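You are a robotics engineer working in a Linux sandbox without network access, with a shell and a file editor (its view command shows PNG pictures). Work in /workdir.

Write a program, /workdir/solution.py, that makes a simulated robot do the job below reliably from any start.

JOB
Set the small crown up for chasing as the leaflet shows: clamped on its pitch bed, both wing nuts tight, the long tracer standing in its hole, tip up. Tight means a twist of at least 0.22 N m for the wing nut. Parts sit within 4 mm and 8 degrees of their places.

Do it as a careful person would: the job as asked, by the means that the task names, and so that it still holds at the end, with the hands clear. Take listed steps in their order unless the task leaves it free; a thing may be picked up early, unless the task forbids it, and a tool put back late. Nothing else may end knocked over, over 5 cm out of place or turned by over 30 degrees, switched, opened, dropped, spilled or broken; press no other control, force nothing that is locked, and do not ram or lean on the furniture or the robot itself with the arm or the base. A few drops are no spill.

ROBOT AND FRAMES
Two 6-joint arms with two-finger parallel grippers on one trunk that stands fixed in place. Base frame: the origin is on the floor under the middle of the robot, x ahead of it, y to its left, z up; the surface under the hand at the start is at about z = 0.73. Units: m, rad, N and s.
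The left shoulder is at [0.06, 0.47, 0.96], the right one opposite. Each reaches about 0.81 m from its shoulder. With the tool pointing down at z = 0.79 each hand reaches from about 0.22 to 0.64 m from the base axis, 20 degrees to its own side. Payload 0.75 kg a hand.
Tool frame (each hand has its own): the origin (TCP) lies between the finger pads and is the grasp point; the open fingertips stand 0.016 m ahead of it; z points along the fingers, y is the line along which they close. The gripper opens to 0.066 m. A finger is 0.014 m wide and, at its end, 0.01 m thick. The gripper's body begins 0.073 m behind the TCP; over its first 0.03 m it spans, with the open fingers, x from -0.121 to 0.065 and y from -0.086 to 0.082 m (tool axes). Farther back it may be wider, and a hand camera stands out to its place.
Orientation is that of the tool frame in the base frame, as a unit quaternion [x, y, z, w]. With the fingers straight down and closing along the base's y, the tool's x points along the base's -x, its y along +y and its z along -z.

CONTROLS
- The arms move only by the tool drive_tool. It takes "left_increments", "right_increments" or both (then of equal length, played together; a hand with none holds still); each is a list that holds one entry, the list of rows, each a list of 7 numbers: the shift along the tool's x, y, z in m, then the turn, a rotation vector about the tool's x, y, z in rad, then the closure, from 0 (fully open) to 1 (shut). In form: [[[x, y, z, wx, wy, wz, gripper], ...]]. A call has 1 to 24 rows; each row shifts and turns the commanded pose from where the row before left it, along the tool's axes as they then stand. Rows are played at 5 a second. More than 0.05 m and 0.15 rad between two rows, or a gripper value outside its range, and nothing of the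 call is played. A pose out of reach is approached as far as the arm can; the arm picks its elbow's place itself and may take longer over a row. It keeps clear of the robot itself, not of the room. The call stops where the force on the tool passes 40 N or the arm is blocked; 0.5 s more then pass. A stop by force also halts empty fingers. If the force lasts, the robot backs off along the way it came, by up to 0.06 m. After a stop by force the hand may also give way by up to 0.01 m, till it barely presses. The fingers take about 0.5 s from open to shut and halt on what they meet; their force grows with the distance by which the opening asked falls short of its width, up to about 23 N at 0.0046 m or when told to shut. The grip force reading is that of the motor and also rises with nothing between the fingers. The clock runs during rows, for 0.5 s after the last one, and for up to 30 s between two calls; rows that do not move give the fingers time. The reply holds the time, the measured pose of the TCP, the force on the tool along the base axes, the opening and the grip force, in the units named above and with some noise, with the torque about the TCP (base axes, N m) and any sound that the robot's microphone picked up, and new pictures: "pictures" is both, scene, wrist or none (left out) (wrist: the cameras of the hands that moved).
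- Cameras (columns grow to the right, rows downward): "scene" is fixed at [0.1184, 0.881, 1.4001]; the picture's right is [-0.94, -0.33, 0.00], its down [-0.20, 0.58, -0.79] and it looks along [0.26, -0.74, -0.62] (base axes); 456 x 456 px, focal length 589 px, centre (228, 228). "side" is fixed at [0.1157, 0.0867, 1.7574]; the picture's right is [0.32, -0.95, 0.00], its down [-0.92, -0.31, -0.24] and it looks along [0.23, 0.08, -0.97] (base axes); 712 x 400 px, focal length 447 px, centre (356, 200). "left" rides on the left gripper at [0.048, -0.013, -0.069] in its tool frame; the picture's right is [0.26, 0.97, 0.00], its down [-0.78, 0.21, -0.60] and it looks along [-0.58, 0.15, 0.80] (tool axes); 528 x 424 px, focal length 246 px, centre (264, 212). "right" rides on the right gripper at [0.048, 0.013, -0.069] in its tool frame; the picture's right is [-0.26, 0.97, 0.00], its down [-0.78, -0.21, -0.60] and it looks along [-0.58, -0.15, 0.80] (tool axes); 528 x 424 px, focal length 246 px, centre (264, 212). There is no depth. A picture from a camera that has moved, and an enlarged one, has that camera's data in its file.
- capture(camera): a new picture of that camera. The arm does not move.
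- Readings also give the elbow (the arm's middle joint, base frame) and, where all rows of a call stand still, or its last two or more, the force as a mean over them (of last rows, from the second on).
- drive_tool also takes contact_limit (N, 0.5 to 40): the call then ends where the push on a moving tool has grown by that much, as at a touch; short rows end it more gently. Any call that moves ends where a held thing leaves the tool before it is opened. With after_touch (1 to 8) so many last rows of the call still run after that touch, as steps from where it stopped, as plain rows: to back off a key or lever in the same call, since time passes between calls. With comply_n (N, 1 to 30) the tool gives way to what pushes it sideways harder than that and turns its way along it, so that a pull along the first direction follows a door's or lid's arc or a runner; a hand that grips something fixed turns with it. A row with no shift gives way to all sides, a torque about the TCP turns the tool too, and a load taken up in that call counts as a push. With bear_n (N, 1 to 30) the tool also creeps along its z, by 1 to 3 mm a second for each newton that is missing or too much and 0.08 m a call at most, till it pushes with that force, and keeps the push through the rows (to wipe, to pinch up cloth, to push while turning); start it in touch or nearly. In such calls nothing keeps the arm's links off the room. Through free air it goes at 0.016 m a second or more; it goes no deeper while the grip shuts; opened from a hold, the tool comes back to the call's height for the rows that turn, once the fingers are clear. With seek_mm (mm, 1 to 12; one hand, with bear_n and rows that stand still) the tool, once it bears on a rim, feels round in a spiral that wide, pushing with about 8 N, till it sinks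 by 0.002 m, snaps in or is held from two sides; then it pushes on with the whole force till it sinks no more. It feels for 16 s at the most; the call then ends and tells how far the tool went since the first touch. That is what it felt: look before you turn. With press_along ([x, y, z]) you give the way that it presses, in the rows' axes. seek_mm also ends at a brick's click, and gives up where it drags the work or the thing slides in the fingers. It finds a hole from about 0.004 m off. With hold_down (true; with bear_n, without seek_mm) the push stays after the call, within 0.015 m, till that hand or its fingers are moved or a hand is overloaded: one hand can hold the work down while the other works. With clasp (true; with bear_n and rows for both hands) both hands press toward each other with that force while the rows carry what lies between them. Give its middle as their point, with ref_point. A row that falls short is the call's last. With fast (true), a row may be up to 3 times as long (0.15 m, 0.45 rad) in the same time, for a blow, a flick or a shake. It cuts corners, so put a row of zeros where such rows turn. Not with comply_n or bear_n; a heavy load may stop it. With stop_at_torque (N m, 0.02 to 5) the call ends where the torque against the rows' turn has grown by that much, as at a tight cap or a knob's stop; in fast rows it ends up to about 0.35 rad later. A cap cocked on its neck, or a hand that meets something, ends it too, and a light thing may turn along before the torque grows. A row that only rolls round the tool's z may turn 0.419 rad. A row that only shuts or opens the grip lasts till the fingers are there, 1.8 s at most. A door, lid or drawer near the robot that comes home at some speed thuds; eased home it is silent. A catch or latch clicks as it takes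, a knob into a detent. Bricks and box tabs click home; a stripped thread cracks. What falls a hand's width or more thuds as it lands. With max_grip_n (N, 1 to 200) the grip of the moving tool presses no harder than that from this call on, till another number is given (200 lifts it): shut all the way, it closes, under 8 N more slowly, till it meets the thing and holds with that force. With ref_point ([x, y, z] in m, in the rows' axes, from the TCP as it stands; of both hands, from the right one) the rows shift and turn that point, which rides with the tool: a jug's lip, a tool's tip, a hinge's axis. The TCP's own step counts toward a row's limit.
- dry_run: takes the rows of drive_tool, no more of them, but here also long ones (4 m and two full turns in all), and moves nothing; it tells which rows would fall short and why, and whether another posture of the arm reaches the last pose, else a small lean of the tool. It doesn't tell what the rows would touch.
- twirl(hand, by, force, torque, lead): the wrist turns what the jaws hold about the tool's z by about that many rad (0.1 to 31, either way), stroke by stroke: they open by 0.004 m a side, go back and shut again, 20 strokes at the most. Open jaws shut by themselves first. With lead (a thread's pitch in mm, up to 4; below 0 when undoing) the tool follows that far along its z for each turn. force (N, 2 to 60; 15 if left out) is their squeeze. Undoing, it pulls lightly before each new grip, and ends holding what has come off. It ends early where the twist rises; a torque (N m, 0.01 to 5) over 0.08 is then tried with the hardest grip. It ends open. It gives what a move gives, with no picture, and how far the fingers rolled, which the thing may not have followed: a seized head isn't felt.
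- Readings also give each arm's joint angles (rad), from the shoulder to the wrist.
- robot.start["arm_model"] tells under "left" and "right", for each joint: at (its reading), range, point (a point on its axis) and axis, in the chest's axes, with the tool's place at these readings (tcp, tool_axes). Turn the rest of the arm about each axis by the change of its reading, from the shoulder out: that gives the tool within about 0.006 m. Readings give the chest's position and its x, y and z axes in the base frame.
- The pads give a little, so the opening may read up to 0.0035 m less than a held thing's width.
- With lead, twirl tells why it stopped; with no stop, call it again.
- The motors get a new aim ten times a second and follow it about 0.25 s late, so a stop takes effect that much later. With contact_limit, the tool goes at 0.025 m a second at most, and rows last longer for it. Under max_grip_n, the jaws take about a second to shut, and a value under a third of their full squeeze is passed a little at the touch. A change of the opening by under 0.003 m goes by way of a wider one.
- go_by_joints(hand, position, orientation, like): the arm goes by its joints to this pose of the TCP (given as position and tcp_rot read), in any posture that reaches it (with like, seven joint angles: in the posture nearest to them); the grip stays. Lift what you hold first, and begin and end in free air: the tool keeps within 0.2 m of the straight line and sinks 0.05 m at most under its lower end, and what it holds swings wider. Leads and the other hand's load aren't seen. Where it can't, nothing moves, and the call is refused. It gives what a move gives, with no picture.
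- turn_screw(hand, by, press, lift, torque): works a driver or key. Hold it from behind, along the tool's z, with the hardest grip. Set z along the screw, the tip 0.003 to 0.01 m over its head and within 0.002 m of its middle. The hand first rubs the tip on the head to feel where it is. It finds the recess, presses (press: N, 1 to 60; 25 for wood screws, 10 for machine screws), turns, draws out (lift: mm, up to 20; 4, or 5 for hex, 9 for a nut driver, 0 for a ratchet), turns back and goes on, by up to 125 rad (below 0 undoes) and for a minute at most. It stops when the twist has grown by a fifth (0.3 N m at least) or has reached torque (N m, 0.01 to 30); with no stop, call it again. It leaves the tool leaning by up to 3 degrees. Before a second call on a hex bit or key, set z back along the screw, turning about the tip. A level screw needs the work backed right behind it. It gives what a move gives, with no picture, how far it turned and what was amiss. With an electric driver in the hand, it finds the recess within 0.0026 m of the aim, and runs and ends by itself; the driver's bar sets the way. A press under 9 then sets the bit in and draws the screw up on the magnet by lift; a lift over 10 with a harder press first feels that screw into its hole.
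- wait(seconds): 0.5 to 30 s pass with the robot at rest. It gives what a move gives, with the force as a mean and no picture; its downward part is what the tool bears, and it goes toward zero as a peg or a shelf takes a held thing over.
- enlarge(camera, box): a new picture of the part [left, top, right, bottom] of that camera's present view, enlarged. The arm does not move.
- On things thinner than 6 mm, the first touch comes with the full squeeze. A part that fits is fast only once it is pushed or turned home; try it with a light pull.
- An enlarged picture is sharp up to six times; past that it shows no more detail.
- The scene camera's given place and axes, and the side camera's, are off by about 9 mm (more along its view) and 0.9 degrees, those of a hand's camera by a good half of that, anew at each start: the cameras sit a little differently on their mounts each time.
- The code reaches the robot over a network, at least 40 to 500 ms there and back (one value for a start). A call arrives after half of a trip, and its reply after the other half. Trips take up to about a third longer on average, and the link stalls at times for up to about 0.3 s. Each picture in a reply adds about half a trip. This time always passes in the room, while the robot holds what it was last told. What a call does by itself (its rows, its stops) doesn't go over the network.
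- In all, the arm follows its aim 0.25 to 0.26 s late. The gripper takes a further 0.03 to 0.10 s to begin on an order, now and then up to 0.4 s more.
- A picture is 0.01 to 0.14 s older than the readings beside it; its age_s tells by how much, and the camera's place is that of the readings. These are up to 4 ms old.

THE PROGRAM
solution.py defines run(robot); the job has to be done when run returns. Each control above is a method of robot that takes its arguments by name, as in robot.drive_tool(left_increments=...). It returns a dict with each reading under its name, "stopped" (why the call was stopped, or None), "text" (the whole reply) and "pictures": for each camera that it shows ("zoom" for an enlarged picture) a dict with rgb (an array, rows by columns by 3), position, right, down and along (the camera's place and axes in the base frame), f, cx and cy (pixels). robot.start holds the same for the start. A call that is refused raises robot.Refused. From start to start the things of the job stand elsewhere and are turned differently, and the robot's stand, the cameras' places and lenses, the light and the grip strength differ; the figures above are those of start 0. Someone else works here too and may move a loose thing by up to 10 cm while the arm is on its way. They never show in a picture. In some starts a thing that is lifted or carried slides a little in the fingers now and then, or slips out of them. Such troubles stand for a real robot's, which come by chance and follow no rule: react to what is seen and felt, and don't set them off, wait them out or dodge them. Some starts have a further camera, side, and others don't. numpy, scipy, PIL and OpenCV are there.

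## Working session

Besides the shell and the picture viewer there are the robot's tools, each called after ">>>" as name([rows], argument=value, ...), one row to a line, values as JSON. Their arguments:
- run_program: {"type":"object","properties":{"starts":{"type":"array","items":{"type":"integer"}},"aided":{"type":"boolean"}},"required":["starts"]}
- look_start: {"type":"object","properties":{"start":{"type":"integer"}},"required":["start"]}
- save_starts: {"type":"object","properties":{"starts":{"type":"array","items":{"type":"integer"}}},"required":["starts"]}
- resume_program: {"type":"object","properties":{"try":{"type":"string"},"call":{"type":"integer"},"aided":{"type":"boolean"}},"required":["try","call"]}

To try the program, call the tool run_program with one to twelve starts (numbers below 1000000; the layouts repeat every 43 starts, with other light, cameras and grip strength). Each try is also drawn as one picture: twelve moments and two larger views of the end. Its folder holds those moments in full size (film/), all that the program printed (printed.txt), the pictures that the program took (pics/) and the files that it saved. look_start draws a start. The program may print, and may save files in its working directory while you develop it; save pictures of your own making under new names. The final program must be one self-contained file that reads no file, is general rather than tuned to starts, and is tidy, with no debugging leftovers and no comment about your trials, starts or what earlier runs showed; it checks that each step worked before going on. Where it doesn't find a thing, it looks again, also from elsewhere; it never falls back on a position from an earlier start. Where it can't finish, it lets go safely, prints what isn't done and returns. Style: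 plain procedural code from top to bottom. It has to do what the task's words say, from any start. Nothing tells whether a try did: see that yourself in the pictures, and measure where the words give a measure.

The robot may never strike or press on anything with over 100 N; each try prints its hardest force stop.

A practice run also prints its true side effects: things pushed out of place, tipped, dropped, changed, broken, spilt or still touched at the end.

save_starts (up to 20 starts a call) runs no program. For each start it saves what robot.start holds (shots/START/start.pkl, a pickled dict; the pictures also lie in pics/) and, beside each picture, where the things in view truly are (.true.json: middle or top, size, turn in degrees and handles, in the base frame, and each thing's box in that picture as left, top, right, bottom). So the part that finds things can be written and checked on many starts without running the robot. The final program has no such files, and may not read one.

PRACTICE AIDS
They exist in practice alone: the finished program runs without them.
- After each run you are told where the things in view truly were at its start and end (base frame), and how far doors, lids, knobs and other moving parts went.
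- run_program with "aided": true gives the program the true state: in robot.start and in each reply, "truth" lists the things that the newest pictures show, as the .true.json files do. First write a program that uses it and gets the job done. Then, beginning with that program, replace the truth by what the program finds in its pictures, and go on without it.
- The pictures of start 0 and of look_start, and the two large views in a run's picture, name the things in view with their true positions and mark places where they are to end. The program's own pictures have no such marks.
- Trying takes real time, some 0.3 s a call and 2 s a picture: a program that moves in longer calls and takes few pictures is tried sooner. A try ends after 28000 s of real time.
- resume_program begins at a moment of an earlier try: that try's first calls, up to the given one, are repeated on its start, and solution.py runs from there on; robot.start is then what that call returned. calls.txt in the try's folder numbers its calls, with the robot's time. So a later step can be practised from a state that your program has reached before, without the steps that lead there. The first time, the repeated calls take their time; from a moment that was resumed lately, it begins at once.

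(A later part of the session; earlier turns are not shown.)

```bash
cd /workdir; ls; ls src exp runs; cat build.sh; wc -l src/*.py
```

```text
an1.py
an10.py
an11.py
an12.py
an13.py
an14.py
an15.py
an16.py
an17.py
an18.py
an19.py
an2.py
an20.py
an21.py
an22.py
an23.py
an24.py
an25.py
an26.py
an27.py
an28.py
an29.py
an3.py
an4.py
an5.py
an6.py
an7.py
an8.py
an9.py
ba.py
build.sh
cams.pkl
col.pkl
cs.pkl
dev.py
devlib.py
exp
exp1.py
exp2.py
fing.pkl
fit0.py
kin.py
mont.py
o.txt
pics
plot.py
refine.py
runs
shots
solution.py
src
start0
tab.py
tab2.py
vis0.py
exp:
aid.py
e1.py
e2.py
e3.py
e4.py
e5.py
e6.py
e7.py
e8.py
e9.py
harness.py

runs:
004_start0
005_start3
006_start3
007_start3
008_start3
009_start0
009_start16
009_start23
009_start9
010_start3
010_start9
011_start3
011_start5
012_start3
012_start42
013_start3
014_start42
015_start42
016_start42
017_start3
017_start42
018_start42
019_start42
020_start42

src:
a_geometry.py
b_things.py
c_fit.py
d_arm.py
e_room.py
f_move.py
g_look.py
h_parts.py
j_plan.py
k_handle.py
#!/bin/bash
# usage: build.sh [main file]
cd /workdir; cat src/[a-y]_*.py ${@:-src/z_main.py} > solution.py
python3 -c "import ast;ast.parse(open('solution.py').read())" && wc -l solution.py
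  147 src/a_geometry.py
   37 src/b_things.py
   96 src/c_fit.py
  142 src/d_arm.py
   73 src/e_room.py
  140 src/f_move.py
  193 src/g_look.py
   43 src/h_parts.py
  111 src/j_plan.py
   87 src/k_handle.py
 1069 total
```

```bash
cd /workdir; cat src/a_geometry.py src/b_things.py src/c_fit.py
```

```text
"""Sets the small crown up for chasing: bed, crown, bar, two wing nuts, tracer.

All places are kept in the work frame: the origin lies on the board under the middle of the clamp's base, y points
from the square hole toward the studs and z points up. Shapes are written in mm, everything else in m and rad.
"""
import cv2
import numpy as np
from scipy.spatial import ConvexHull
from scipy.spatial.transform import Rotation

MM = 0.001
DEG = np.pi / 180
HANDS = ('left', 'right')
SIDE = {'left': -1, 'right': 1}
OTHER = {'left': 'right', 'right': 'left'}


# ---------------------------------------------------------------- poses

def shift(x=0.0, y=0.0, z=0.0):
    pose = np.eye(4)
    pose[:3, 3] = x, y, z
    return pose


def spin(axis, angle):
    """The turn about x, y or z (axis 0, 1 or 2)."""
    pose = np.eye(4)
    i, j = (axis + 1) % 3, (axis + 2) % 3
    pose[i, i] = pose[j, j] = np.cos(angle)
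    pose[j, i] = np.sin(angle)
    pose[i, j] = -pose[j, i]
    return pose


def to_pose(six):
    """The pose of a shift and a rotation vector."""
    pose = shift(*six[:3])
    pose[:3, :3] = cv2.Rodrigues(np.array(six[3:], float))[0]
    return pose


def to_six(pose):
    return np.r_[pose[:3, 3], Rotation.from_matrix(pose[:3, :3]).as_rotvec()]


def inv(pose):
    return np.linalg.inv(pose)


def norm(vectors):
    return np.linalg.norm(vectors, axis=-1)


def unit(vectors):
    return vectors / (norm(vectors)[..., None] + 1e-12)


def apply(pose, points):
    return np.asarray(points) @ pose[:3, :3].T + pose[:3, 3]


def nudged(pose, six):
    """The pose shifted, and turned about its own origin, along the outer axes."""
    return shift(*pose[:3, 3]) @ to_pose(six) @ shift(*-pose[:3, 3]) @ pose


def between(start, end):
    """The nudge that leads from one pose to another."""
    return np.r_[end[:3, 3] - start[:3, 3], Rotation.from_matrix(end[:3, :3] @ start[:3, :3].T).as_rotvec()]


# ---------------------------------------------------------------- shapes

def solid(points, drawn=True):
    """The convex body round these points: its faces, and its edges with the normals of the two faces at each."""
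    hull = ConvexHull(np.array(points, float) * MM)
    faces = hull.equations
    i, k = np.nonzero(hull.neighbors > np.arange(len(faces))[:, None])
    j = hull.neighbors[i, k]
    bend = (faces[i, :3] * faces[j, :3]).sum(1)
    ends = [hull.points[hull.simplices[i, (k + n) % 3]] for n in (1, 2)]
    edges = np.stack(ends + [faces[i, :3], faces[j, :3]], 1)
    keep = (bend < 0.99999) & drawn
    return dict(faces=np.unique(faces.round(7), axis=0), edges=edges[keep], sharp=bend[keep] < 0.8,
                corners=hull.points[hull.vertices])


def block(xs, ys, zs, drawn=True):
    return solid([(x, y, z) for x in xs for y in ys for z in zs], drawn)


def circle(radius, z, x=0, y=0):
    angles = np.arange(24) * 15 * DEG
    return np.c_[x + 1.006 * radius * np.cos(angles), y + 1.006 * radius * np.sin(angles), np.full(24, z)]


def lathed(profile, x=0, y=0, drawn=True):
    return solid(np.vstack([circle(radius, z, x, y) for radius, z in profile]), drawn)


def rim(loop, normal=(0, 0, 1)):
    """The rim of a hole in a face."""
    loop = np.array(loop, float) * MM
    normals = np.tile(normal, (len(loop), 1))
    return dict(faces=None, edges=np.stack([loop, np.roll(loop, -1, 0), normals, normals], 1),
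                sharp=np.ones(len(loop), bool), corners=loop)


def oblong(xs, ys, z):
    return [(xs[0], ys[0], z), (xs[1], ys[0], z), (xs[1], ys[1], z), (xs[0], ys[1], z)]


def behind(points, eye, shape, pose, margin=-0.0001):
    """Which of the points the shape hides from the eye."""
    points, eye = apply(inv(pose), points), apply(inv(pose), eye)
    hidden = np.zeros(len(points), bool)
    for part in shape:
        faces = part['faces']
        if faces is not None:
            at_point = points @ faces[:, :3].T + faces[:, 3] - margin
            at_eye = faces[:, :3] @ eye + faces[:, 3] - margin
            crossing = at_point / (at_point - at_eye + 1e-15)
            enters = np.where(at_point > 0, np.where(at_eye < 0, crossing, 2), 0).max(1)
            leaves = np.where((at_point <= 0) & (at_eye > 0), crossing, 1).min(1)
            hidden |= enters < leaves
    return hidden


def outline(shape, pose, eye, spacing):
    """Points on the edges seen from the eye, about `spacing` rad apart, each with the way across the edge."""
    near = apply(inv(pose), eye)
    edges = np.concatenate([part['edges'] for part in shape])
    sharp = np.concatenate([part['sharp'] for part in shape])
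    facing = ((near - edges[:, :1]) * edges[:, 2:]).sum(2) > 0
    edges = edges[(facing[:, 0] != facing[:, 1]) | (facing.all(1) & sharp)]
    along, sight = edges[:, 1] - edges[:, 0], near - edges[:, :2].mean(1)
    lengths = norm(np.cross(along, sight)) / (sight ** 2).sum(1) / spacing
    ends = np.r_[0, np.cumsum(lengths)]
    steps = np.arange(0.5, ends[-1], max(1, ends[-1] / 4000))
    i = np.searchsorted(ends, steps) - 1
    points = edges[i, 0] + along[i] * ((steps - ends[i]) / lengths[i])[:, None]
    across = unit(np.cross(along[i], near - points))
    across *= np.where((across * (edges[i, 2] + edges[i, 3])).sum(1) < 0, -1, 1)[:, None]
    points, across = apply(pose, points), across @ pose[:3, :3].T
    seen = ~behind(points, eye, shape, pose)
    return points[seen], across[seen]


# ---------------------------------------------------------------- the things of the job

STUDS = ((-68.0, 46.0), (68.0, 46.0))
BASE = [block((-85, 85), (-120, 120), (8.1, 31.6)),
        block((-87, 87), (-122, 122), (0, 8.1), drawn=False),
        rim(oblong((-30.6, 30.6), (-32.7, 82.8), 31.7)),
        rim(oblong((-7.4, 7.4), (-92.4, -77.6), 31.7))]
BASE += [lathed(profile, x, y) for x, y in STUDS for profile in (
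    ((11.8, 31.6), (11.8, 36.4)), ((7.8, 36.4), (7.8, 103.1)), ((3.95, 103.1), (3.95, 122.3), (2.95, 123.8)))]
BED = [block((-27.8, 27.8), (-54.8, 54.8), (0.3, 29.7))]
CROWN = [lathed(profile) for profile in (
    ((1, -47), (9, -43), (10.5, -41), (12.5, -37), (13, -35)),
    ((13, -35), (18.5, -30), (21, -22), (20.5, -14), (19, -10)),
    ((19, -10), (21.5, -7), (20, -3)),
    ((20, -3), (24.5, 2), (28.7, 13), (29, 25), (28.5, 36), (27.5, 41), (24, 47)))]
BAR = [block((-82.5, 82.5), (-12, 12), (0, 11.7)), block((-25, 25), (-10, 10), (-3, 0), drawn=False),
       rim(circle(4.5, 11.8, -68.3)), rim(circle(4.5, 11.8, 68.3))]
WING = ((8.5, 3), (18.1, 8.1), (19.1, 10.1), (20.4, 18.4), (19.4, 20.9), (16.7, 21.9), (13, 21.9), (11, 20.6), (7, 12))
NUT = [lathed(((9.35, 0), (7.4, 12.1))), rim(circle(4.35, 12.2))]
NUT += [solid([(side * r, y, z) for r, z in WING for y in (-1.9, 1.9)]) for side in (-1, 1)]
TRACER = [block((-4.9, 4.9), (-4.9, 4.9), (-47.3, 26)),
          solid(oblong((-4.9, 4.9), (-4.9, 4.9), 26) + oblong((-0.4, 0.4), (-4.6, 4.6), 47.7))]
BOARD_X, BOARD_Y, TABLE_Z = (-150, 220), (-370, 370), -15
STANDS = [block((x - 5, x + 5), (-210, -170), (0, 12)) for x in (-25, 65)]
STANDS += [block((x - 4, x + 4), (-307, -263), (0, 18)) for x in (107, 152)]
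STANDS += [block((-75, -5), (y - 5, y + 5), (0, 20)) for y in (228.5, 279)]

FINGER = [[(x, y, z) for z, xs, ys in sections for x in xs for y in ys] for sections in (
    ((16, (-1.3, 8.7), (0, 1.4)), (-28, (-19, 16), (3, 21))),
    ((-28, (-19, 16), (3, 22)), (-58, (-31, 26), (4, 27))))]
FINGERS = [[solid(np.array(piece) * (1, side, 1)) for piece in FINGER] for side in (-1, 1)]


def fingers_at(pose, gap):
    return [(shape, pose @ shift(y=side * gap / 2)) for side, shape in zip((-1, 1), FINGERS)]


# ---------------------------------------------------------------- fitting shapes to pictures

def project(view, points):
    local = apply(inv(view['camera']), points)
    depth = np.maximum(local[..., 2:], 0.001)
    return local[..., :2] / depth * view['f'] + view['centre']


def sample(image, pixels):
    pixels = pixels.astype(np.float32)
    return cv2.remap(image, pixels[..., 0], pixels[..., 1], cv2.INTER_LINEAR, borderMode=cv2.BORDER_REPLICATE)


def make_view(picture, camera):
    """A picture made ready for fitting: its brightness and two colour differences, and the camera's pose."""
    rgb = cv2.GaussianBlur(picture['rgb'].astype(np.float32), (0, 0), 0.7)
    mix = np.float32([[0.33, 0.33, 0.33], [1.2, -1.2, 0], [0.6, 0.6, -1.2]])
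    return dict(rgb=rgb, tones=rgb @ mix.T, f=picture['f'], camera=camera, hiding=[],
                centre=np.array([picture['cx'], picture['cy']]) - 0.5)


def in_sight(view, points, border=2):
    """Which of the points lie in the picture with nothing known in front of them."""
    pixels = project(view, points)
    seen = ((pixels > border) & (pixels < np.array(view['rgb'].shape[1::-1]) - border - 1)).all(1)
    for shape, pose in view['hiding']:
        seen[seen] = ~behind(points[seen], view['camera'][:3, 3], shape, pose, 0.0006)
    return seen


def edge_points(view, shape, pose, spacing=4):
    """The shape's visible edge points, their pixels, their normals there, and how a nudge moves them along these."""
    camera = view['camera']
    points, across = outline(shape, pose, camera[:3, 3], spacing / view['f'])
    seen = in_sight(view, points)
    points, across = points[seen], across[seen]
    flat = across @ camera[:3, :2]
    scale = view['f'] / ((points - camera[:3, 3]) @ camera[:3, 2]) / norm(flat)
    slopes = np.c_[across, np.cross(points - pose[:3, 3], across)] * scale[:, None]
    return project(view, points), unit(flat), slopes


def edge_peaks(view, pixels, normals, reach):
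    """The places and strengths of the picture's edges within reach (px) across each edge point."""
    steps = np.arange(-reach - 1, reach + 1.1, 0.5)
    profile = sample(view['tones'], pixels[:, None] + normals[:, None] * steps[:, None])
    change = norm(profile[:, 2:] - profile[:, :-2])
    before, here, after = change[:, :-2], change[:, 1:-1], change[:, 2:]
    peak = (here >= before) & (here > after)
    places = steps[2:-2] + peak * 0.25 * (before - after) / np.minimum(before - 2 * here + after, -1e-6)
    return places, peak * here ** 2 / (here ** 2 + 8 ** 2)


def fit(views, shape, pose, spread, reaches=(8, 4, 3)):
    """Moves the shape, within the covariance `spread`, onto the edges in the views.

    Returns its pose, the share of its visible edges that were found, and what the pictures tell of it (information).
    """
    prior, total = np.linalg.inv(spread), np.zeros(6)
    for reach in reaches:
        found = [(view, *edge_points(view, shape, pose)) for view in views]
        found = [(*edge_peaks(view, pixels, normals, reach), slopes) for view, pixels, normals, slopes in found
                 if len(pixels)]
        if sum(len(part[0]) for part in found) < 8:
            return pose, 0.0, np.zeros((6, 6))
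        places, strengths, slopes = (np.concatenate(column) for column in zip(*found))
        step = np.zeros(6)
        for width in np.geomspace(reach / 2, max(reach / 6, 0.6), 7):
            weights = strengths * np.exp(-0.5 * ((places - (slopes @ step)[:, None]) / width) ** 2)
            support = weights.sum(1)
            offsets = (weights * places).sum(1) / (support + 1e-9)
            support = support / (support + 0.15)
            weighted = slopes.T * support / (8 * width ** 2)
            step = np.linalg.solve(weighted @ slopes + prior, weighted @ offsets - prior @ total)
        pose, total = nudged(pose, step), total + step
    return pose, support.mean(), weighted @ slopes


def best_slide(view, shape, pose, reach):
    """The slide of the shape's outline over the picture, up to `reach` px, that meets most edges, and its score."""
    if 'edges' not in view:
        dx, dy = (cv2.Sobel(view['tones'], -1, *order) / 8 for order in ((1, 0), (0, 1)))
        change = np.stack([norm(dx * np.cos(a) + dy * np.sin(a)) for a in np.arange(8) * np.pi / 8])
        aligned = (change / (change.max(0) + 1e-6)) ** 4 * change ** 2 / (change ** 2 + 8 ** 2)
        view['edges'] = np.pad([cv2.GaussianBlur(layer, (0, 0), 1.0) for layer in aligned],
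                               ((0, 0), (80, 80), (80, 80)), constant_values=0.1)
    pixels, normals, _ = edge_points(view, shape, pose)
    if len(pixels) < 8:
        return np.zeros(2), 0.0
    layers = np.round(np.arctan2(normals[:, 1], normals[:, 0]) / np.pi * 8).astype(int) % 8
    votes = sum(view['edges'][layer, v - reach:v + reach + 1, u - reach:u + reach + 1]
                for layer, (u, v) in zip(layers, np.round(pixels).astype(int) + 80)) / len(pixels)
    v, u = np.unravel_index(votes.argmax(), votes.shape)
    return np.array([u - reach, v - reach]), votes.max()
```

```bash
cd /workdir; cat src/d_arm.py src/e_room.py src/f_move.py
```

```text
# ---------------------------------------------------------------- the arms: kinematics and calibration

UPPER, CRANK, FOREARM, WRIST = 0.3, 0.06, 0.3, 0.2
LOWEST = np.array([-2.9, -1.7, 0.45, -2.85, 0.25, -2.92])
HIGHEST = np.array([2.9, 1.17, 2.95, 2.85, 2.1, 2.92])
DOWN = np.diag([-1.0, 1, -1, 1])
# How far off may be: the six joints' zeros, the hand's camera on its mount, and the arm's foot in the work frame.
DOUBT = np.r_[0.06, 0.01, 0.01, 0.05, 0.04, 0.04, [0.006] * 3, [0.009] * 3, 0.03, 0.03, 0.006, 0.001, 0.001]
WOBBLE = np.diag([0.0004] * 3 + [0.0015] * 3) ** 2

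ARMS = {}
NOW = {}


def links(hand, angles):
    """The frames of the six joints and of the tool, from the shoulder."""
    side = SIDE[hand]
    frames = [spin(2, side * angles[0])]
    for step in (spin(1, angles[1]), shift(CRANK, 0, UPPER) @ spin(1, angles[2]),
                 shift(z=FOREARM) @ spin(2, side * angles[3]), spin(1, angles[4]), spin(2, side * angles[5]),
                 shift(z=WRIST)):
        frames.append(frames[-1] @ step)
    return frames


def solve_angles(hand, poses):
    """The joint angles that bring the tool to poses given from the shoulder; the arm is straight where too far."""
    wrist = poses[..., :3, 3] - WRIST * poses[..., :3, 2]
    upper, crank = np.hypot(UPPER, CRANK), np.arctan2(CRANK, UPPER)
    bend = np.arccos(np.clip((norm(wrist) ** 2 - upper ** 2 - FOREARM ** 2) / (2 * upper * FOREARM), -1, 1))
    heading = np.arctan2(wrist[..., 1], wrist[..., 0])
    lean = (np.arctan2(norm(wrist[..., :2]), wrist[..., 2])
            - np.arctan2(FOREARM * np.sin(bend), upper + FOREARM * np.cos(bend)))
    forearm = Rotation.from_euler('ZY', np.stack([heading, lean + bend], -1).reshape(-1, 2)).as_matrix()
    rest = forearm.reshape(poses[..., :3, :3].shape).swapaxes(-1, -2) @ poses[..., :3, :3]
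    side = SIDE[hand]
    return np.stack([side * heading, lean - crank, bend + crank, side * np.arctan2(rest[..., 1, 2], rest[..., 0, 2]),
                     np.arccos(np.clip(rest[..., 2, 2], -1, 1)), side * np.arctan2(rest[..., 2, 1], -rest[..., 2, 0])],
                    -1)


def read_angles(hand):
    return np.array(NOW[hand + '_joint angles'])[[0, 1, 3, 4, 5, 6]]


def read_tool(hand):
    """The tool's pose as the motors tell it, from the shoulder."""
    pose = shift(*(NOW[hand + '_position'] - ARMS[hand]['shoulder']))
    pose[:3, :3] = Rotation.from_quat(NOW[hand + '_tcp_rot']).as_matrix()
    return pose


def read_camera(hand, picture):
    pose = shift(*(picture['position'] - ARMS[hand]['shoulder']))
    pose[:3, :3] = Rotation.from_matrix(np.array([picture[k] for k in ('right', 'down', 'along')]).T).as_matrix()
    return pose


def foot(hand, errors):
    return nudged(ARMS[hand]['foot'], np.r_[errors[12:], 0])


def heading(hand, place):
    """The way from the arm's shoulder to a place, as an angle in the work frame."""
    x, y = np.asarray(place)[:2] - ARMS[hand]['foot'][:2, 3]
    return np.arctan2(y, x)


def true_tool(hand, angles):
    """Where the tool truly is, in the work frame, when the joints read these angles."""
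    errors = ARMS[hand]['errors']
    return foot(hand, errors) @ links(hand, angles + errors[:6])[-1]


def tool(hand):
    angles = read_angles(hand)
    return true_tool(hand, angles) @ inv(links(hand, angles)[-1]) @ read_tool(hand)


def angles_for(hand, poses):
    """The joint readings at which the tool truly has these poses in the work frame."""
    errors = ARMS[hand]['errors']
    return solve_angles(hand, inv(foot(hand, errors)) @ poses) - errors[:6]


def in_range(angles):
    return ((angles > LOWEST) & (angles < HIGHEST)).all(-1)


def mount(hand):
    """The hand's camera in the tool's frame."""
    return ARMS[hand]['mount'] @ to_pose(ARMS[hand]['errors'][6:12])


def true_camera(hand, shot, errors):
    """The camera's true pose for a shot: the joint readings, and the camera as read in the tool's frame at them."""
    angles, camera = shot
    return foot(hand, errors) @ links(hand, angles + errors[:6])[-1] @ camera @ to_pose(errors[6:12])


def camera_slopes(hand, shot):
    """The camera's pose, and how each of the arm's errors moves it, as a motion about the work frame's origin."""
    errors = ARMS[hand]['errors']
    camera = true_camera(hand, shot, errors)
    moves = [true_camera(hand, shot, errors + step) @ inv(camera) for step in np.eye(len(errors)) * 1e-6]
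    return camera, np.array([[*move[:3, 3], move[2, 1], move[0, 2], move[1, 0]] for move in moves]).T / 1e-6


def learn_errors(hand):
    """Finds the arm's errors from all its sightings of the base."""
    arm = ARMS[hand]
    for turn in range(2):
        information, pull = np.diag(DOUBT ** -2), -arm['errors'] / DOUBT ** 2
        for shot, seen, weight in arm['sightings']:
            camera, slopes = camera_slopes(hand, shot)
            miss = to_six(seen @ inv(camera))
            if turn:
                weight = weight / (1 + (miss @ weight @ miss / 25) ** 2)
            information, pull = information + slopes.T @ weight @ slopes, pull + slopes.T @ weight @ miss
        arm['spread'] = np.linalg.inv(information)
        arm['errors'] = arm['errors'] + arm['spread'] @ pull


def note_sighting(hand, shot, seen, information):
    weight = np.linalg.inv(np.linalg.inv(information + 1e-3 * np.eye(6)) + WOBBLE)
    sightings = ARMS[hand]['sightings']
    sightings.append((shot, seen, weight))
    del sightings[12:-12]
    learn_errors(hand)


def set_up_arms(start):
    NOW.update(start)
    for hand in HANDS:
        ARMS[hand] = arm = dict(shoulder=start['chest position'] + np.array([0.06, -0.47 * SIDE[hand], 0]),
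                                errors=np.zeros(len(DOUBT)), spread=np.diag(DOUBT ** 2), sightings=[],
                                grip=0.0, held=None, trim=np.zeros(6))
        arm['foot'] = shift(*arm['shoulder'])
        arm['aim'] = read_tool(hand)
        arm['mount'] = inv(read_tool(hand)) @ read_camera(hand, start['pictures'][hand])


# ---------------------------------------------------------------- keeping clear

ROOM = [block(BOARD_X, BOARD_Y, (-60, 0)), block((-150, 700), (-900, 900), (-90, TABLE_Z)),
        block((-150, 700), (440, 900), (-90, 130)),
        solid([(x, y, z) for x, z in ((228, TABLE_Z), (360, 250), (450, TABLE_Z)) for y in (-300, 300)])]
ROOM += [lathed(((7.5, 103), (7.5, 123.8)), x, y) for x, y in STUDS]
THINGS = {}


def skin(corners, spacing):
    """Points all over the six-sided body with these eight corners (mm)."""
    corners = np.array(corners, float).reshape(2, 2, 2, 3)
    counts = [int(norm(np.diff(corners, axis=axis)).max() / spacing) + 2 for axis in range(3)]
    shares = [np.linspace((1, 0), (0, 1), count) for count in counts]
    points = np.einsum('ai,bj,ck,ijkd->abcd', *shares, corners)
    outer = np.ones(counts, bool)
    outer[1:-1, 1:-1, 1:-1] = False
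    return points[outer] * MM


def box_skin(xs, ys, zs, spacing=14):
    return skin([(x, y, z) for x in xs for y in ys for z in zs], spacing)


FINGER_SKIN = np.vstack([skin(piece, 8) for piece in FINGER])
BODY_SKIN = np.vstack([box_skin((-25, 25), (-86, 86), (-105, -72), 11), box_skin((-35, 35), (-35, 35), (-235, -105), 24),
                       box_skin((25, 65), (-26, 26), (-92, -66), 11), box_skin((-121, -35), (-32, 32), (-150, -88))])


def hand_skin(gap):
    return np.vstack([BODY_SKIN, FINGER_SKIN + (0, gap / 2, 0), FINGER_SKIN * (1, -1, 1) - (0, gap / 2, 0)])


def shape_skin(shape):
    """Points on a thing's outside: its corners, and more along its long edges."""
    points = [part['corners'][::1 + len(part['corners']) // 40] for part in shape if part['faces'] is not None]
    for edge in np.concatenate([part['edges'] for part in shape]):
        if norm(edge[1] - edge[0]) > 0.02:
            points.append(np.linspace(edge[0], edge[1], int(norm(edge[1] - edge[0]) / 0.008)))
    return np.vstack(points)


def obstacles(but=None):
    """The convex parts of all that stands about, each with its box in the work frame."""
    bodies = [(ROOM + BASE + STANDS, np.eye(4))]
    bodies += [(thing['shape'], thing['pose']) for thing in THINGS.values()
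               if thing is not but and thing['pose'] is not None]
    return [part for shape, pose in bodies for part in placed_parts(shape, pose)]


def placed_parts(shape, pose):
    corners = [(part['faces'], apply(pose, part['corners'])) for part in shape if part['faces'] is not None]
    return [(faces @ inv(pose), points.min(0), points.max(0)) for faces, points in corners]


def clearance(points, parts, enough=0.03):
    """How near the points come to the parts, up to `enough`."""
    low, high, nearest = points.min(0) - enough, points.max(0) + enough, enough
    for faces, part_low, part_high in parts:
        if (part_low < high).all() and (part_high > low).all():
            near = points[((points > part_low - enough) & (points < part_high + enough)).all(1)]
            if len(near):
                nearest = min(nearest, (near @ faces[:, :3].T + faces[:, 3]).max(1).min())
    return nearest


def moving_skin(hand):
    """The hand as it is now, with what it holds."""
    held = ARMS[hand]['held']
    points = hand_skin(NOW[hand + '_finger_gap'])
    return points if held is None else np.vstack([points, apply(held['in_hand'], shape_skin(held['shape']))])


# ---------------------------------------------------------------- moving

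ROBOT = {}


def call(control, **arguments):
    reply = getattr(ROBOT['robot'], control)(**arguments)
    NOW.update(reply)
    return reply


def grip_for(gap):
    return float(np.clip(1 - gap / 0.066, 0, 1))


def play(hand, aims, rest=0, **options):
    """Leads the commanded pose through the aims, a row each; tells whether the arm went all the way."""
    arm = ARMS[hand]
    aims = [arm['aim'], *aims]
    rows = [[*to_six(inv(start) @ end).tolist(), arm['grip']] for start, end in zip(aims, aims[1:])]
    rows += [[0, 0, 0, 0, 0, 0, arm['grip']]] * rest
    for first in range(0, len(rows), 24):
        reply = call('drive_tool', **{hand + '_increments': [rows[first:first + 24]]}, **options)
        if reply['stopped'] or 'out of reach' in reply['text']:
            arm['aim'] = read_tool(hand)
            return False
    arm['aim'] = aims[-1]
    return True


def set_grip(hand, grip, **options):
    ARMS[hand]['grip'] = grip
    return play(hand, [], rest=1, **options)


def play_angles(hand, waypoints, stride=0.04, turn=0.14, **options):
    """Leads the commanded joint angles through the waypoints, in rows no longer than a stride and a turn."""
    aims, start = [], solve_angles(hand, ARMS[hand]['aim'])
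    for end in waypoints:
        count = 1
        while True:
            poses = [links(hand, angles)[-1] for angles in np.linspace(start, end, count + 1)]
            steps = np.array([between(a, b) for a, b in zip(poses, poses[1:])])
            excess = max(norm(steps[:, :3]).max() / stride, norm(steps[:, 3:]).max() / turn,
                         np.abs(end - start).max() / count / 0.2)
            if excess <= 1:
                break
            count = max(count + 1, int(count * excess))
        aims += poses[1:]
        start = end
    return play(hand, aims, **options)


def dead_band(hand, angles):
    """The middle and half width of the band by which each joint's command leads its reading, for sag and friction."""
    reach = norm((links(hand, angles)[5] @ shift(z=0.06))[:2, 3])
    middle = np.array([0, 9 - 38 * reach, 2, 0, -3.5, 0]) * MM + ARMS[hand]['trim']
    return middle, np.array([4, 30 * reach - 2, 7, 2.5, 2.5, 4]) * MM


def follow(hand, waypoints, learn=True, **options):
    """Takes the joints' readings through the waypoints, commanding as much beyond each as friction holds them back."""
    arm = ARMS[hand]
    start = at = solve_angles(hand, read_tool(hand))
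    lead, commands = solve_angles(hand, arm['aim']) - at, []
    for angles in waypoints:
        middle, half = dead_band(hand, angles)
        change = angles - at
        way = np.sign(change) * (np.abs(change) > 0.0008)
        edge = middle + way * half * np.where(np.abs(change) > 0.02, 1, 0.75)
        short = ((edge - lead) * way > 0) | (np.abs(change) > 0.02)
        lead, at = np.where(short, edge, lead), angles
        commands.append(np.maximum(angles + lead, LOWEST - 0.1))
    went = play_angles(hand, commands, **options)
    if went and learn:
        at = solve_angles(hand, read_tool(hand))
        moved = ((at - start) * way > 0.003) | (np.abs(change) > 0.02)
        arm['trim'] = np.clip(arm['trim'] + 0.4 * moved * (commands[-1] - at - middle - way * half), -0.05, 0.05)
    return went


def slide(hand, goal, stride=0.012, **options):
    """Moves the tool along a straight line."""
    start = tool(hand)
    way = between(start, goal)
    count = int(max(norm(way[:3]) / stride, norm(way[3:]) / 0.1)) + 1
    poses = np.array([nudged(start, way * share) for share in np.arange(1, count + 1) / count])
    return follow(hand, angles_for(hand, poses), **options)


def settle(hand, goal, within=0.001, tries=6, point=(0, 0, 0)):
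    """Corrects the tool's pose till a point that rides with it is within so much of its place; returns the miss."""
    for attempt in range(tries + 1):
        miss = apply(goal, point) - apply(tool(hand), point)
        turned = norm(between(tool(hand), goal)[3:])
        if attempt == tries or (norm(miss * (1, 1, 0.6)) < within and turned < 12 * within):
            return miss
        slide(hand, goal, rest=1)


def route(hand, goal):
    """Joint waypoints to the goal angles that keep the hand and its load clear, rising no more than needed."""
    start, points, parts = read_angles(hand), moving_skin(hand), obstacles()

    def room(angles):
        return clearance(apply(true_tool(hand, angles), points), parts)

    def free(begin, end, least):
        count = int(np.abs(end - begin) @ (0.6, 0.6, 0.5, 0.25, 0.25, 0.13) / 0.015) + 3
        return all(room(angles) > least for angles in np.linspace(begin, end, count)[1:-1])

    rise = np.array([0, -1, 0, 0, 0, 0])
    at_start, at_goal = min(room(start), 0.018) - 0.003, min(room(goal), 0.018) - 0.003
    if free(start, goal, min(at_start, at_goal, 0.015) if np.abs(goal - start).max() < 0.3 else 0.018):
        return [goal]
    for height in (0.05, 0.1, 0.16, 0.24, 0.33, 0.45, 0.6):
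        for up, down in ((height, 0), (0, height), (height, height / 3), (height / 3, height), (height, height)):
            first, second = start + up * rise, goal + down * rise
            if free(first, second, 0.02) and free(start, first, at_start) and free(second, goal, at_goal):
                return [first] * (up > 0) + [second] * (down > 0) + [goal]
    return None


def travel(hand, goal, **options):
    """Takes the tool to a pose by a clear way; tells whether it got there."""
    angles = angles_for(hand, goal)
    waypoints = route(hand, angles) if in_range(angles) else None
    if waypoints is None:
        return False
    stride = 0.04 if ARMS[hand]['held'] is None else 0.025
    return follow(hand, waypoints, stride=stride, rest=1, **options)


def park(hand):
    """Puts the arm up and out of the way, on its own side."""
    angles = np.array([0.15, -0.35, 1.95, 0, 1.45, 0.15])
    if np.abs(read_angles(hand) - angles)[:3].max() > 0.1:
        travel(hand, true_tool(hand, angles))
```

```bash
cd /workdir; cat src/g_look.py src/h_parts.py
```

```text
# ---------------------------------------------------------------- looking

# Colours against the board's, as the middle and half width of log(red/green), log(green/blue) and log brightness.
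COLOURS = {'red': ((0.52, 0.27, -0.3), (0.19, 0.17, 1.2)), 'wood': ((0.19, 0.34, 0.0), (0.08, 0.12, 1.2)),
           'brass': ((0.22, 0.9, -0.3), (0.17, 0.42, 1.2)), 'silver': ((0.05, 0.13, 0.4), (0.07, 0.085, 0.8)),
           'pitch': ((0.045, 0.11, -1.1), (0.07, 0.08, 0.8)), 'steel': ((0.05, 0.15, -0.4), (0.08, 0.1, 0.8))}


def log_colour(rgb):
    logs = np.log(rgb + 8)
    return np.stack([logs[..., 0] - logs[..., 1], logs[..., 1] - logs[..., 2], logs.mean(-1)], -1)


def likeness(view, colour, pixels):
    middle, width = COLOURS[colour]
    off = (log_colour(sample(view['rgb'], pixels)) - view['board'] - middle) / width
    return np.exp(-(off ** 4).sum(-1))


def grid(xs, ys, z, spacing):
    x, y = np.meshgrid(np.arange(*xs, spacing), np.arange(*ys, spacing), indexing='ij')
    return np.stack([x, y, np.full(x.shape, z)], -1)


def balance(hand, view):
    """Notes the board's colour in this view, or keeps the last one where little of the board is seen."""
    points = grid((-0.14, 0.21), (-0.36, 0.36), 0, 0.008).reshape(-1, 3)
    points = points[in_sight(view, points)]
    board = ARMS[hand].setdefault('board', np.array([-0.025, -0.01, 4.83]))
    if len(points) > 30:
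        colours = log_colour(sample(view['rgb'], project(view, points)[None]))[0]
        for width in ((0.1, 0.1, 0.6), (0.03, 0.03, 0.5)):
            near = colours[(np.abs(colours - board) < width).all(1)]
            board = np.median(near, 0) if len(near) > 25 else board
    ARMS[hand]['board'] = view['board'] = board


def aim_view(hand, view):
    """Gives the view its camera's true pose, and the fingers that hide part of it."""
    view['camera'] = true_camera(hand, view['shot'], ARMS[hand]['errors'])
    view['tool'] = view['camera'] @ inv(mount(hand))
    view['hiding'] = fingers_at(view['tool'], NOW[hand + '_finger_gap'])


def read_view(hand, picture):
    view, angles = make_view(picture, None), read_angles(hand)
    view['shot'] = angles, inv(links(hand, angles)[-1]) @ read_camera(hand, picture)
    aim_view(hand, view)
    balance(hand, view)
    return view


def past(view, but=None):
    """The view with the base and the known things added to what hides part of it."""
    bodies = [] if but is BASE else [(BASE, np.eye(4))]
    for thing in THINGS.values():
        if thing is not but and thing['pose'] is not None:
            bodies.append((thing['shape'], thing['pose']))
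    for hand in HANDS:
        held = ARMS[hand]['held']
        if held is not None and held is not but:
            bodies.append((held['shape'], tool(hand) @ held['in_hand']))
    return dict(view, hiding=view['hiding'] + bodies)


def sight_base(hand, view):
    """Fits the base in the view and learns the arm's errors from it; tells whether the base was found."""
    camera, slopes = camera_slopes(hand, view['shot'])
    spread = slopes @ ARMS[hand]['spread'] @ slopes.T + 4 * WOBBLE
    seen = past(view, BASE)
    pixels, _, moves = edge_points(seen, BASE, np.eye(4))
    if len(pixels) < 100:
        return False
    doubt = np.sqrt(((moves @ spread) * moves).sum(1).mean())
    fits = []
    for roll in ((-3, 0, 3) if doubt > 4 else (0,)):
        base = camera @ spin(2, roll * DEG) @ inv(camera)
        if doubt > 2:
            du, dv = best_slide(seen, BASE, base, int(min(4 * doubt, 60)))[0] * 0.85 / view['f']
            base = camera @ to_pose([0, 0, 0, -dv, du, 0]) @ inv(camera) @ base
        fits.append(fit([seen], BASE, base, spread, (12, 6, 4, 3) if doubt > 2 else (6, 3, 3)))
    base, score, information = max(fits, key=lambda found: found[1])
    if score < 0.62:
        return False
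    note_sighting(hand, view['shot'], inv(base) @ camera, information)
    aim_view(hand, view)
    balance(hand, view)
    return True


def snap(hand):
    """A view from where the hand is."""
    return read_view(hand, call('capture', camera=hand)['pictures'][hand])


def close_up(hand, view, points, most=4):
    """An enlarged view of these points, if that is worth a picture."""
    size = np.array(view['rgb'].shape[1::-1])
    pixels = project(view, points)
    zoom = min(most, *(size / (np.ptp(pixels, axis=0) + 24)))
    if zoom < 1.5:
        return view
    corner = np.clip((pixels.min(0) + pixels.max(0) - size / zoom) / 2, 0, size - size / zoom)
    box = [int(side) for side in (*corner, *(corner + size / zoom))]
    return read_view(hand, call('enlarge', camera=hand, box=box)['pictures']['zoom'])


def view_pose(hand, target, distance, roll=None, lean=0.0, swing=0.0, above=0.02):
    """The tool pose, of those that are reached and clear, that best sees the target from this far.

    Roll is the tool's heading in the work frame; lean and swing tip it away from the shoulder and across that way.
    """
    out = heading(hand, target)
    rolls = out + np.arange(-150, 151, 30) * DEG if roll is None else roll + np.array([0, -20, 20, -40, 40]) * DEG
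    sight = apply(mount(hand), distance * np.array([0, -np.sin(21 * DEG), np.cos(21 * DEG)]))
    poses, costs = [], []
    for extra in np.arange(-10, 51, 6) * DEG:
        for turn in rolls:
            pose = spin(2, out) @ spin(1, -lean - extra) @ spin(0, swing) @ spin(2, turn - out) @ DOWN
            poses.append(shift(*target) @ pose @ shift(*-sight))
            costs.append(2 * abs(extra) + (0 if roll is None else abs(turn - roll)))
    angles = angles_for(hand, np.array(poses))
    costs = costs + 0.1 * np.abs(angles - read_angles(hand)).max(1)
    points, parts = moving_skin(hand), obstacles()
    for k in np.argsort(costs):
        if in_range(angles[k]) and clearance(apply(poses[k], points), parts, 0.06) >= above:
            return poses[k]
    return None


def look(hand, target, distance, **options):
    """Goes to look at a point and returns the view, or None where the arm cannot."""
    pose = view_pose(hand, np.asarray(target, float), distance, **options)
    if pose is None or not travel(hand, pose):
        return None
    return snap(hand)


def spot_base(views, floor):
    """The base's rough pose, from where the views show its red wood near the floor pose; None if they do not."""
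    plane = apply(floor, grid((-0.35, 0.35), (-0.6, 0.6), 0.031, 0.005))
    red = np.zeros(plane.shape[:2], np.float32)
    for view in views:
        seen = in_sight(view, plane.reshape(-1, 3)).reshape(red.shape)
        red += seen * (2 * likeness(view, 'red', project(view, plane)) - 1)
    around = grid((-0.17, 0.171), (-0.17, 0.171), 0, 0.005)
    best = (0.3, None)
    for yaw in np.arange(-90, 90, 3) * DEG:
        outside = (np.abs(apply(spin(2, -yaw), around))[..., :2] - (0.085, 0.12)).max(-1)
        kernel = np.where(outside < 0, 1.0, np.where(outside < 0.025, -0.5, 0))
        votes = cv2.filter2D(red, -1, kernel / np.abs(kernel).sum(), borderType=cv2.BORDER_CONSTANT)
        if votes.max() > best[0]:
            x, y, _ = plane.reshape(-1, 3)[votes.argmax()]
            best = (votes.max(), shift(x, y, floor[2, 3]) @ spin(2, yaw))
    return best[1]


def find_base(start):
    """Looks for the base, sweeping the arms over the table if need be, and makes its frame the work frame."""
    views = [read_view(hand, start['pictures'][hand]) for hand in HANDS]
    for hand, turn in ((None, 0), ('left', 0.6), ('right', 0.6), ('left', 1.0), ('right', 1.0), ('left', 0.2)):
        if hand:
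            park(OTHER[hand])
            follow(hand, [np.array([turn, 0.2, 1.35, 0, 1.45, 0])], rest=1)
            views.append(snap(hand))
        base = spot_base(views, shift(0.45, 0, 0.7445))
        if base is not None:
            for arm in ARMS.values():
                arm['foot'] = inv(base) @ arm['foot']
            return True
    return False


def calibrate(hand):
    """Learns the arm's errors by looking at the base from many sides; tells whether they are known well enough."""
    arm = ARMS[hand]
    park(OTHER[hand])
    for distance, roll, lean, swing in ((0.36, 0, 0, 0), (0.33, 70, 0, 12), (0.27, 130, 15, 25), (0.26, 10, 35, 0),
                                        (0.27, -130, 15, -25), (0.3, -70, 0, -12), (0.22, 0, 0, 0),
                                        (0.33, 40, 20, -20), (0.33, -40, 20, 20), (0.3, 100, 0, 0), (0.3, -100, 0, 0)):
        view = look(hand, (0, 0.015, 0.04), distance, roll=heading(hand, (0, 0)) + roll * DEG, lean=lean * DEG,
                    swing=swing * DEG, above=0.05)
        base = None if view is None or arm['sightings'] else spot_base([view], np.eye(4))
        if base is not None:
            arm['foot'] = inv(base) @ arm['foot']
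            aim_view(hand, view)
        if view is not None:
            sight_base(hand, view)
        if len(arm['sightings']) >= 7:
            break
    return len(arm['sightings']) >= 4


# ---------------------------------------------------------------- the loose parts: how they rest, are held and end

PINCH = np.array([3.5, 0, 10]) * MM
ALONG_X = spin(2, 90 * DEG) @ DOWN
LYING = spin(1, 90 * DEG)


def pinches(point, way, width, leans, cost=0.0):
    """Grasps at a point of a part (mm): `way` turns the tool into the part's frame, and it leans in the fingers' plane."""
    frame = shift(*np.array(point) * MM) @ way
    return [dict(tool=frame @ spin(1, lean * DEG) @ spin(2, flip) @ shift(*-PINCH), width=width * MM, cost=cost)
            for lean in leans for flip in (0, np.pi)]


def turns(pose, count):
    return [pose @ spin(2, 2 * np.pi * k / count) for k in range(count)]


# rests: the poses in which a part lies on a flat top; footprint: the half sizes of what it then stands on;
# rise: how far over its place it is clear of what it is set into.
KINDS = {
    'bed': dict(shape=BED, colour='pitch', rests=[np.eye(4)], footprint=(0.028, 0.055), rise=0.012,
                grasps=pinches((0, 0, 22), ALONG_X, 55.6, range(-50, 51, 10))
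                + pinches((0, -8, 22), ALONG_X, 55.6, range(-20, 21, 10), 0.3)),
    'crown': dict(shape=CROWN, colour='silver', rests=[shift(z=0.0265) @ spin(1, 80 * DEG)], footprint=(0.05, 0.05),
                  rise=0.02, grasps=pinches((0, 0, 14), LYING, 57.5, range(-40, 41, 10))),
    'bar': dict(shape=BAR, colour='wood', rests=[shift(z=0.003)], footprint=(0.03, 0.012), rise=0.024,
                grasps=pinches((0, 0, 6.5), DOWN, 24, range(-40, 41, 10))),
    'nut': dict(shape=NUT, colour='brass', rests=[np.eye(4), shift(z=0.0092) @ spin(0, 99 * DEG)],
                footprint=(0.012, 0.012), rise=0.012,
                grasps=pinches((0, 0, 9.5), DOWN, 17.5, range(-30, 31, 10))
                + pinches((0, 0, 17.5), ALONG_X, 40.8, range(-50, 51, 10), 0.3)),
    'tracer': dict(shape=TRACER, colour='steel', rests=[shift(z=0.0049) @ LYING], footprint=(0.047, 0.005), rise=0.028,
                   grasps=pinches((0, 0, -2), LYING, 9.8, range(-20, 56, 5))
                   + pinches((-3.5, 0, 2), LYING, 9.8, range(-20, 56, 5), 0.4)),
}


def new_thing(name, kind):
    THINGS[name] = dict(KINDS[kind], name=name, kind=kind, pose=None)
    return THINGS[name]
```

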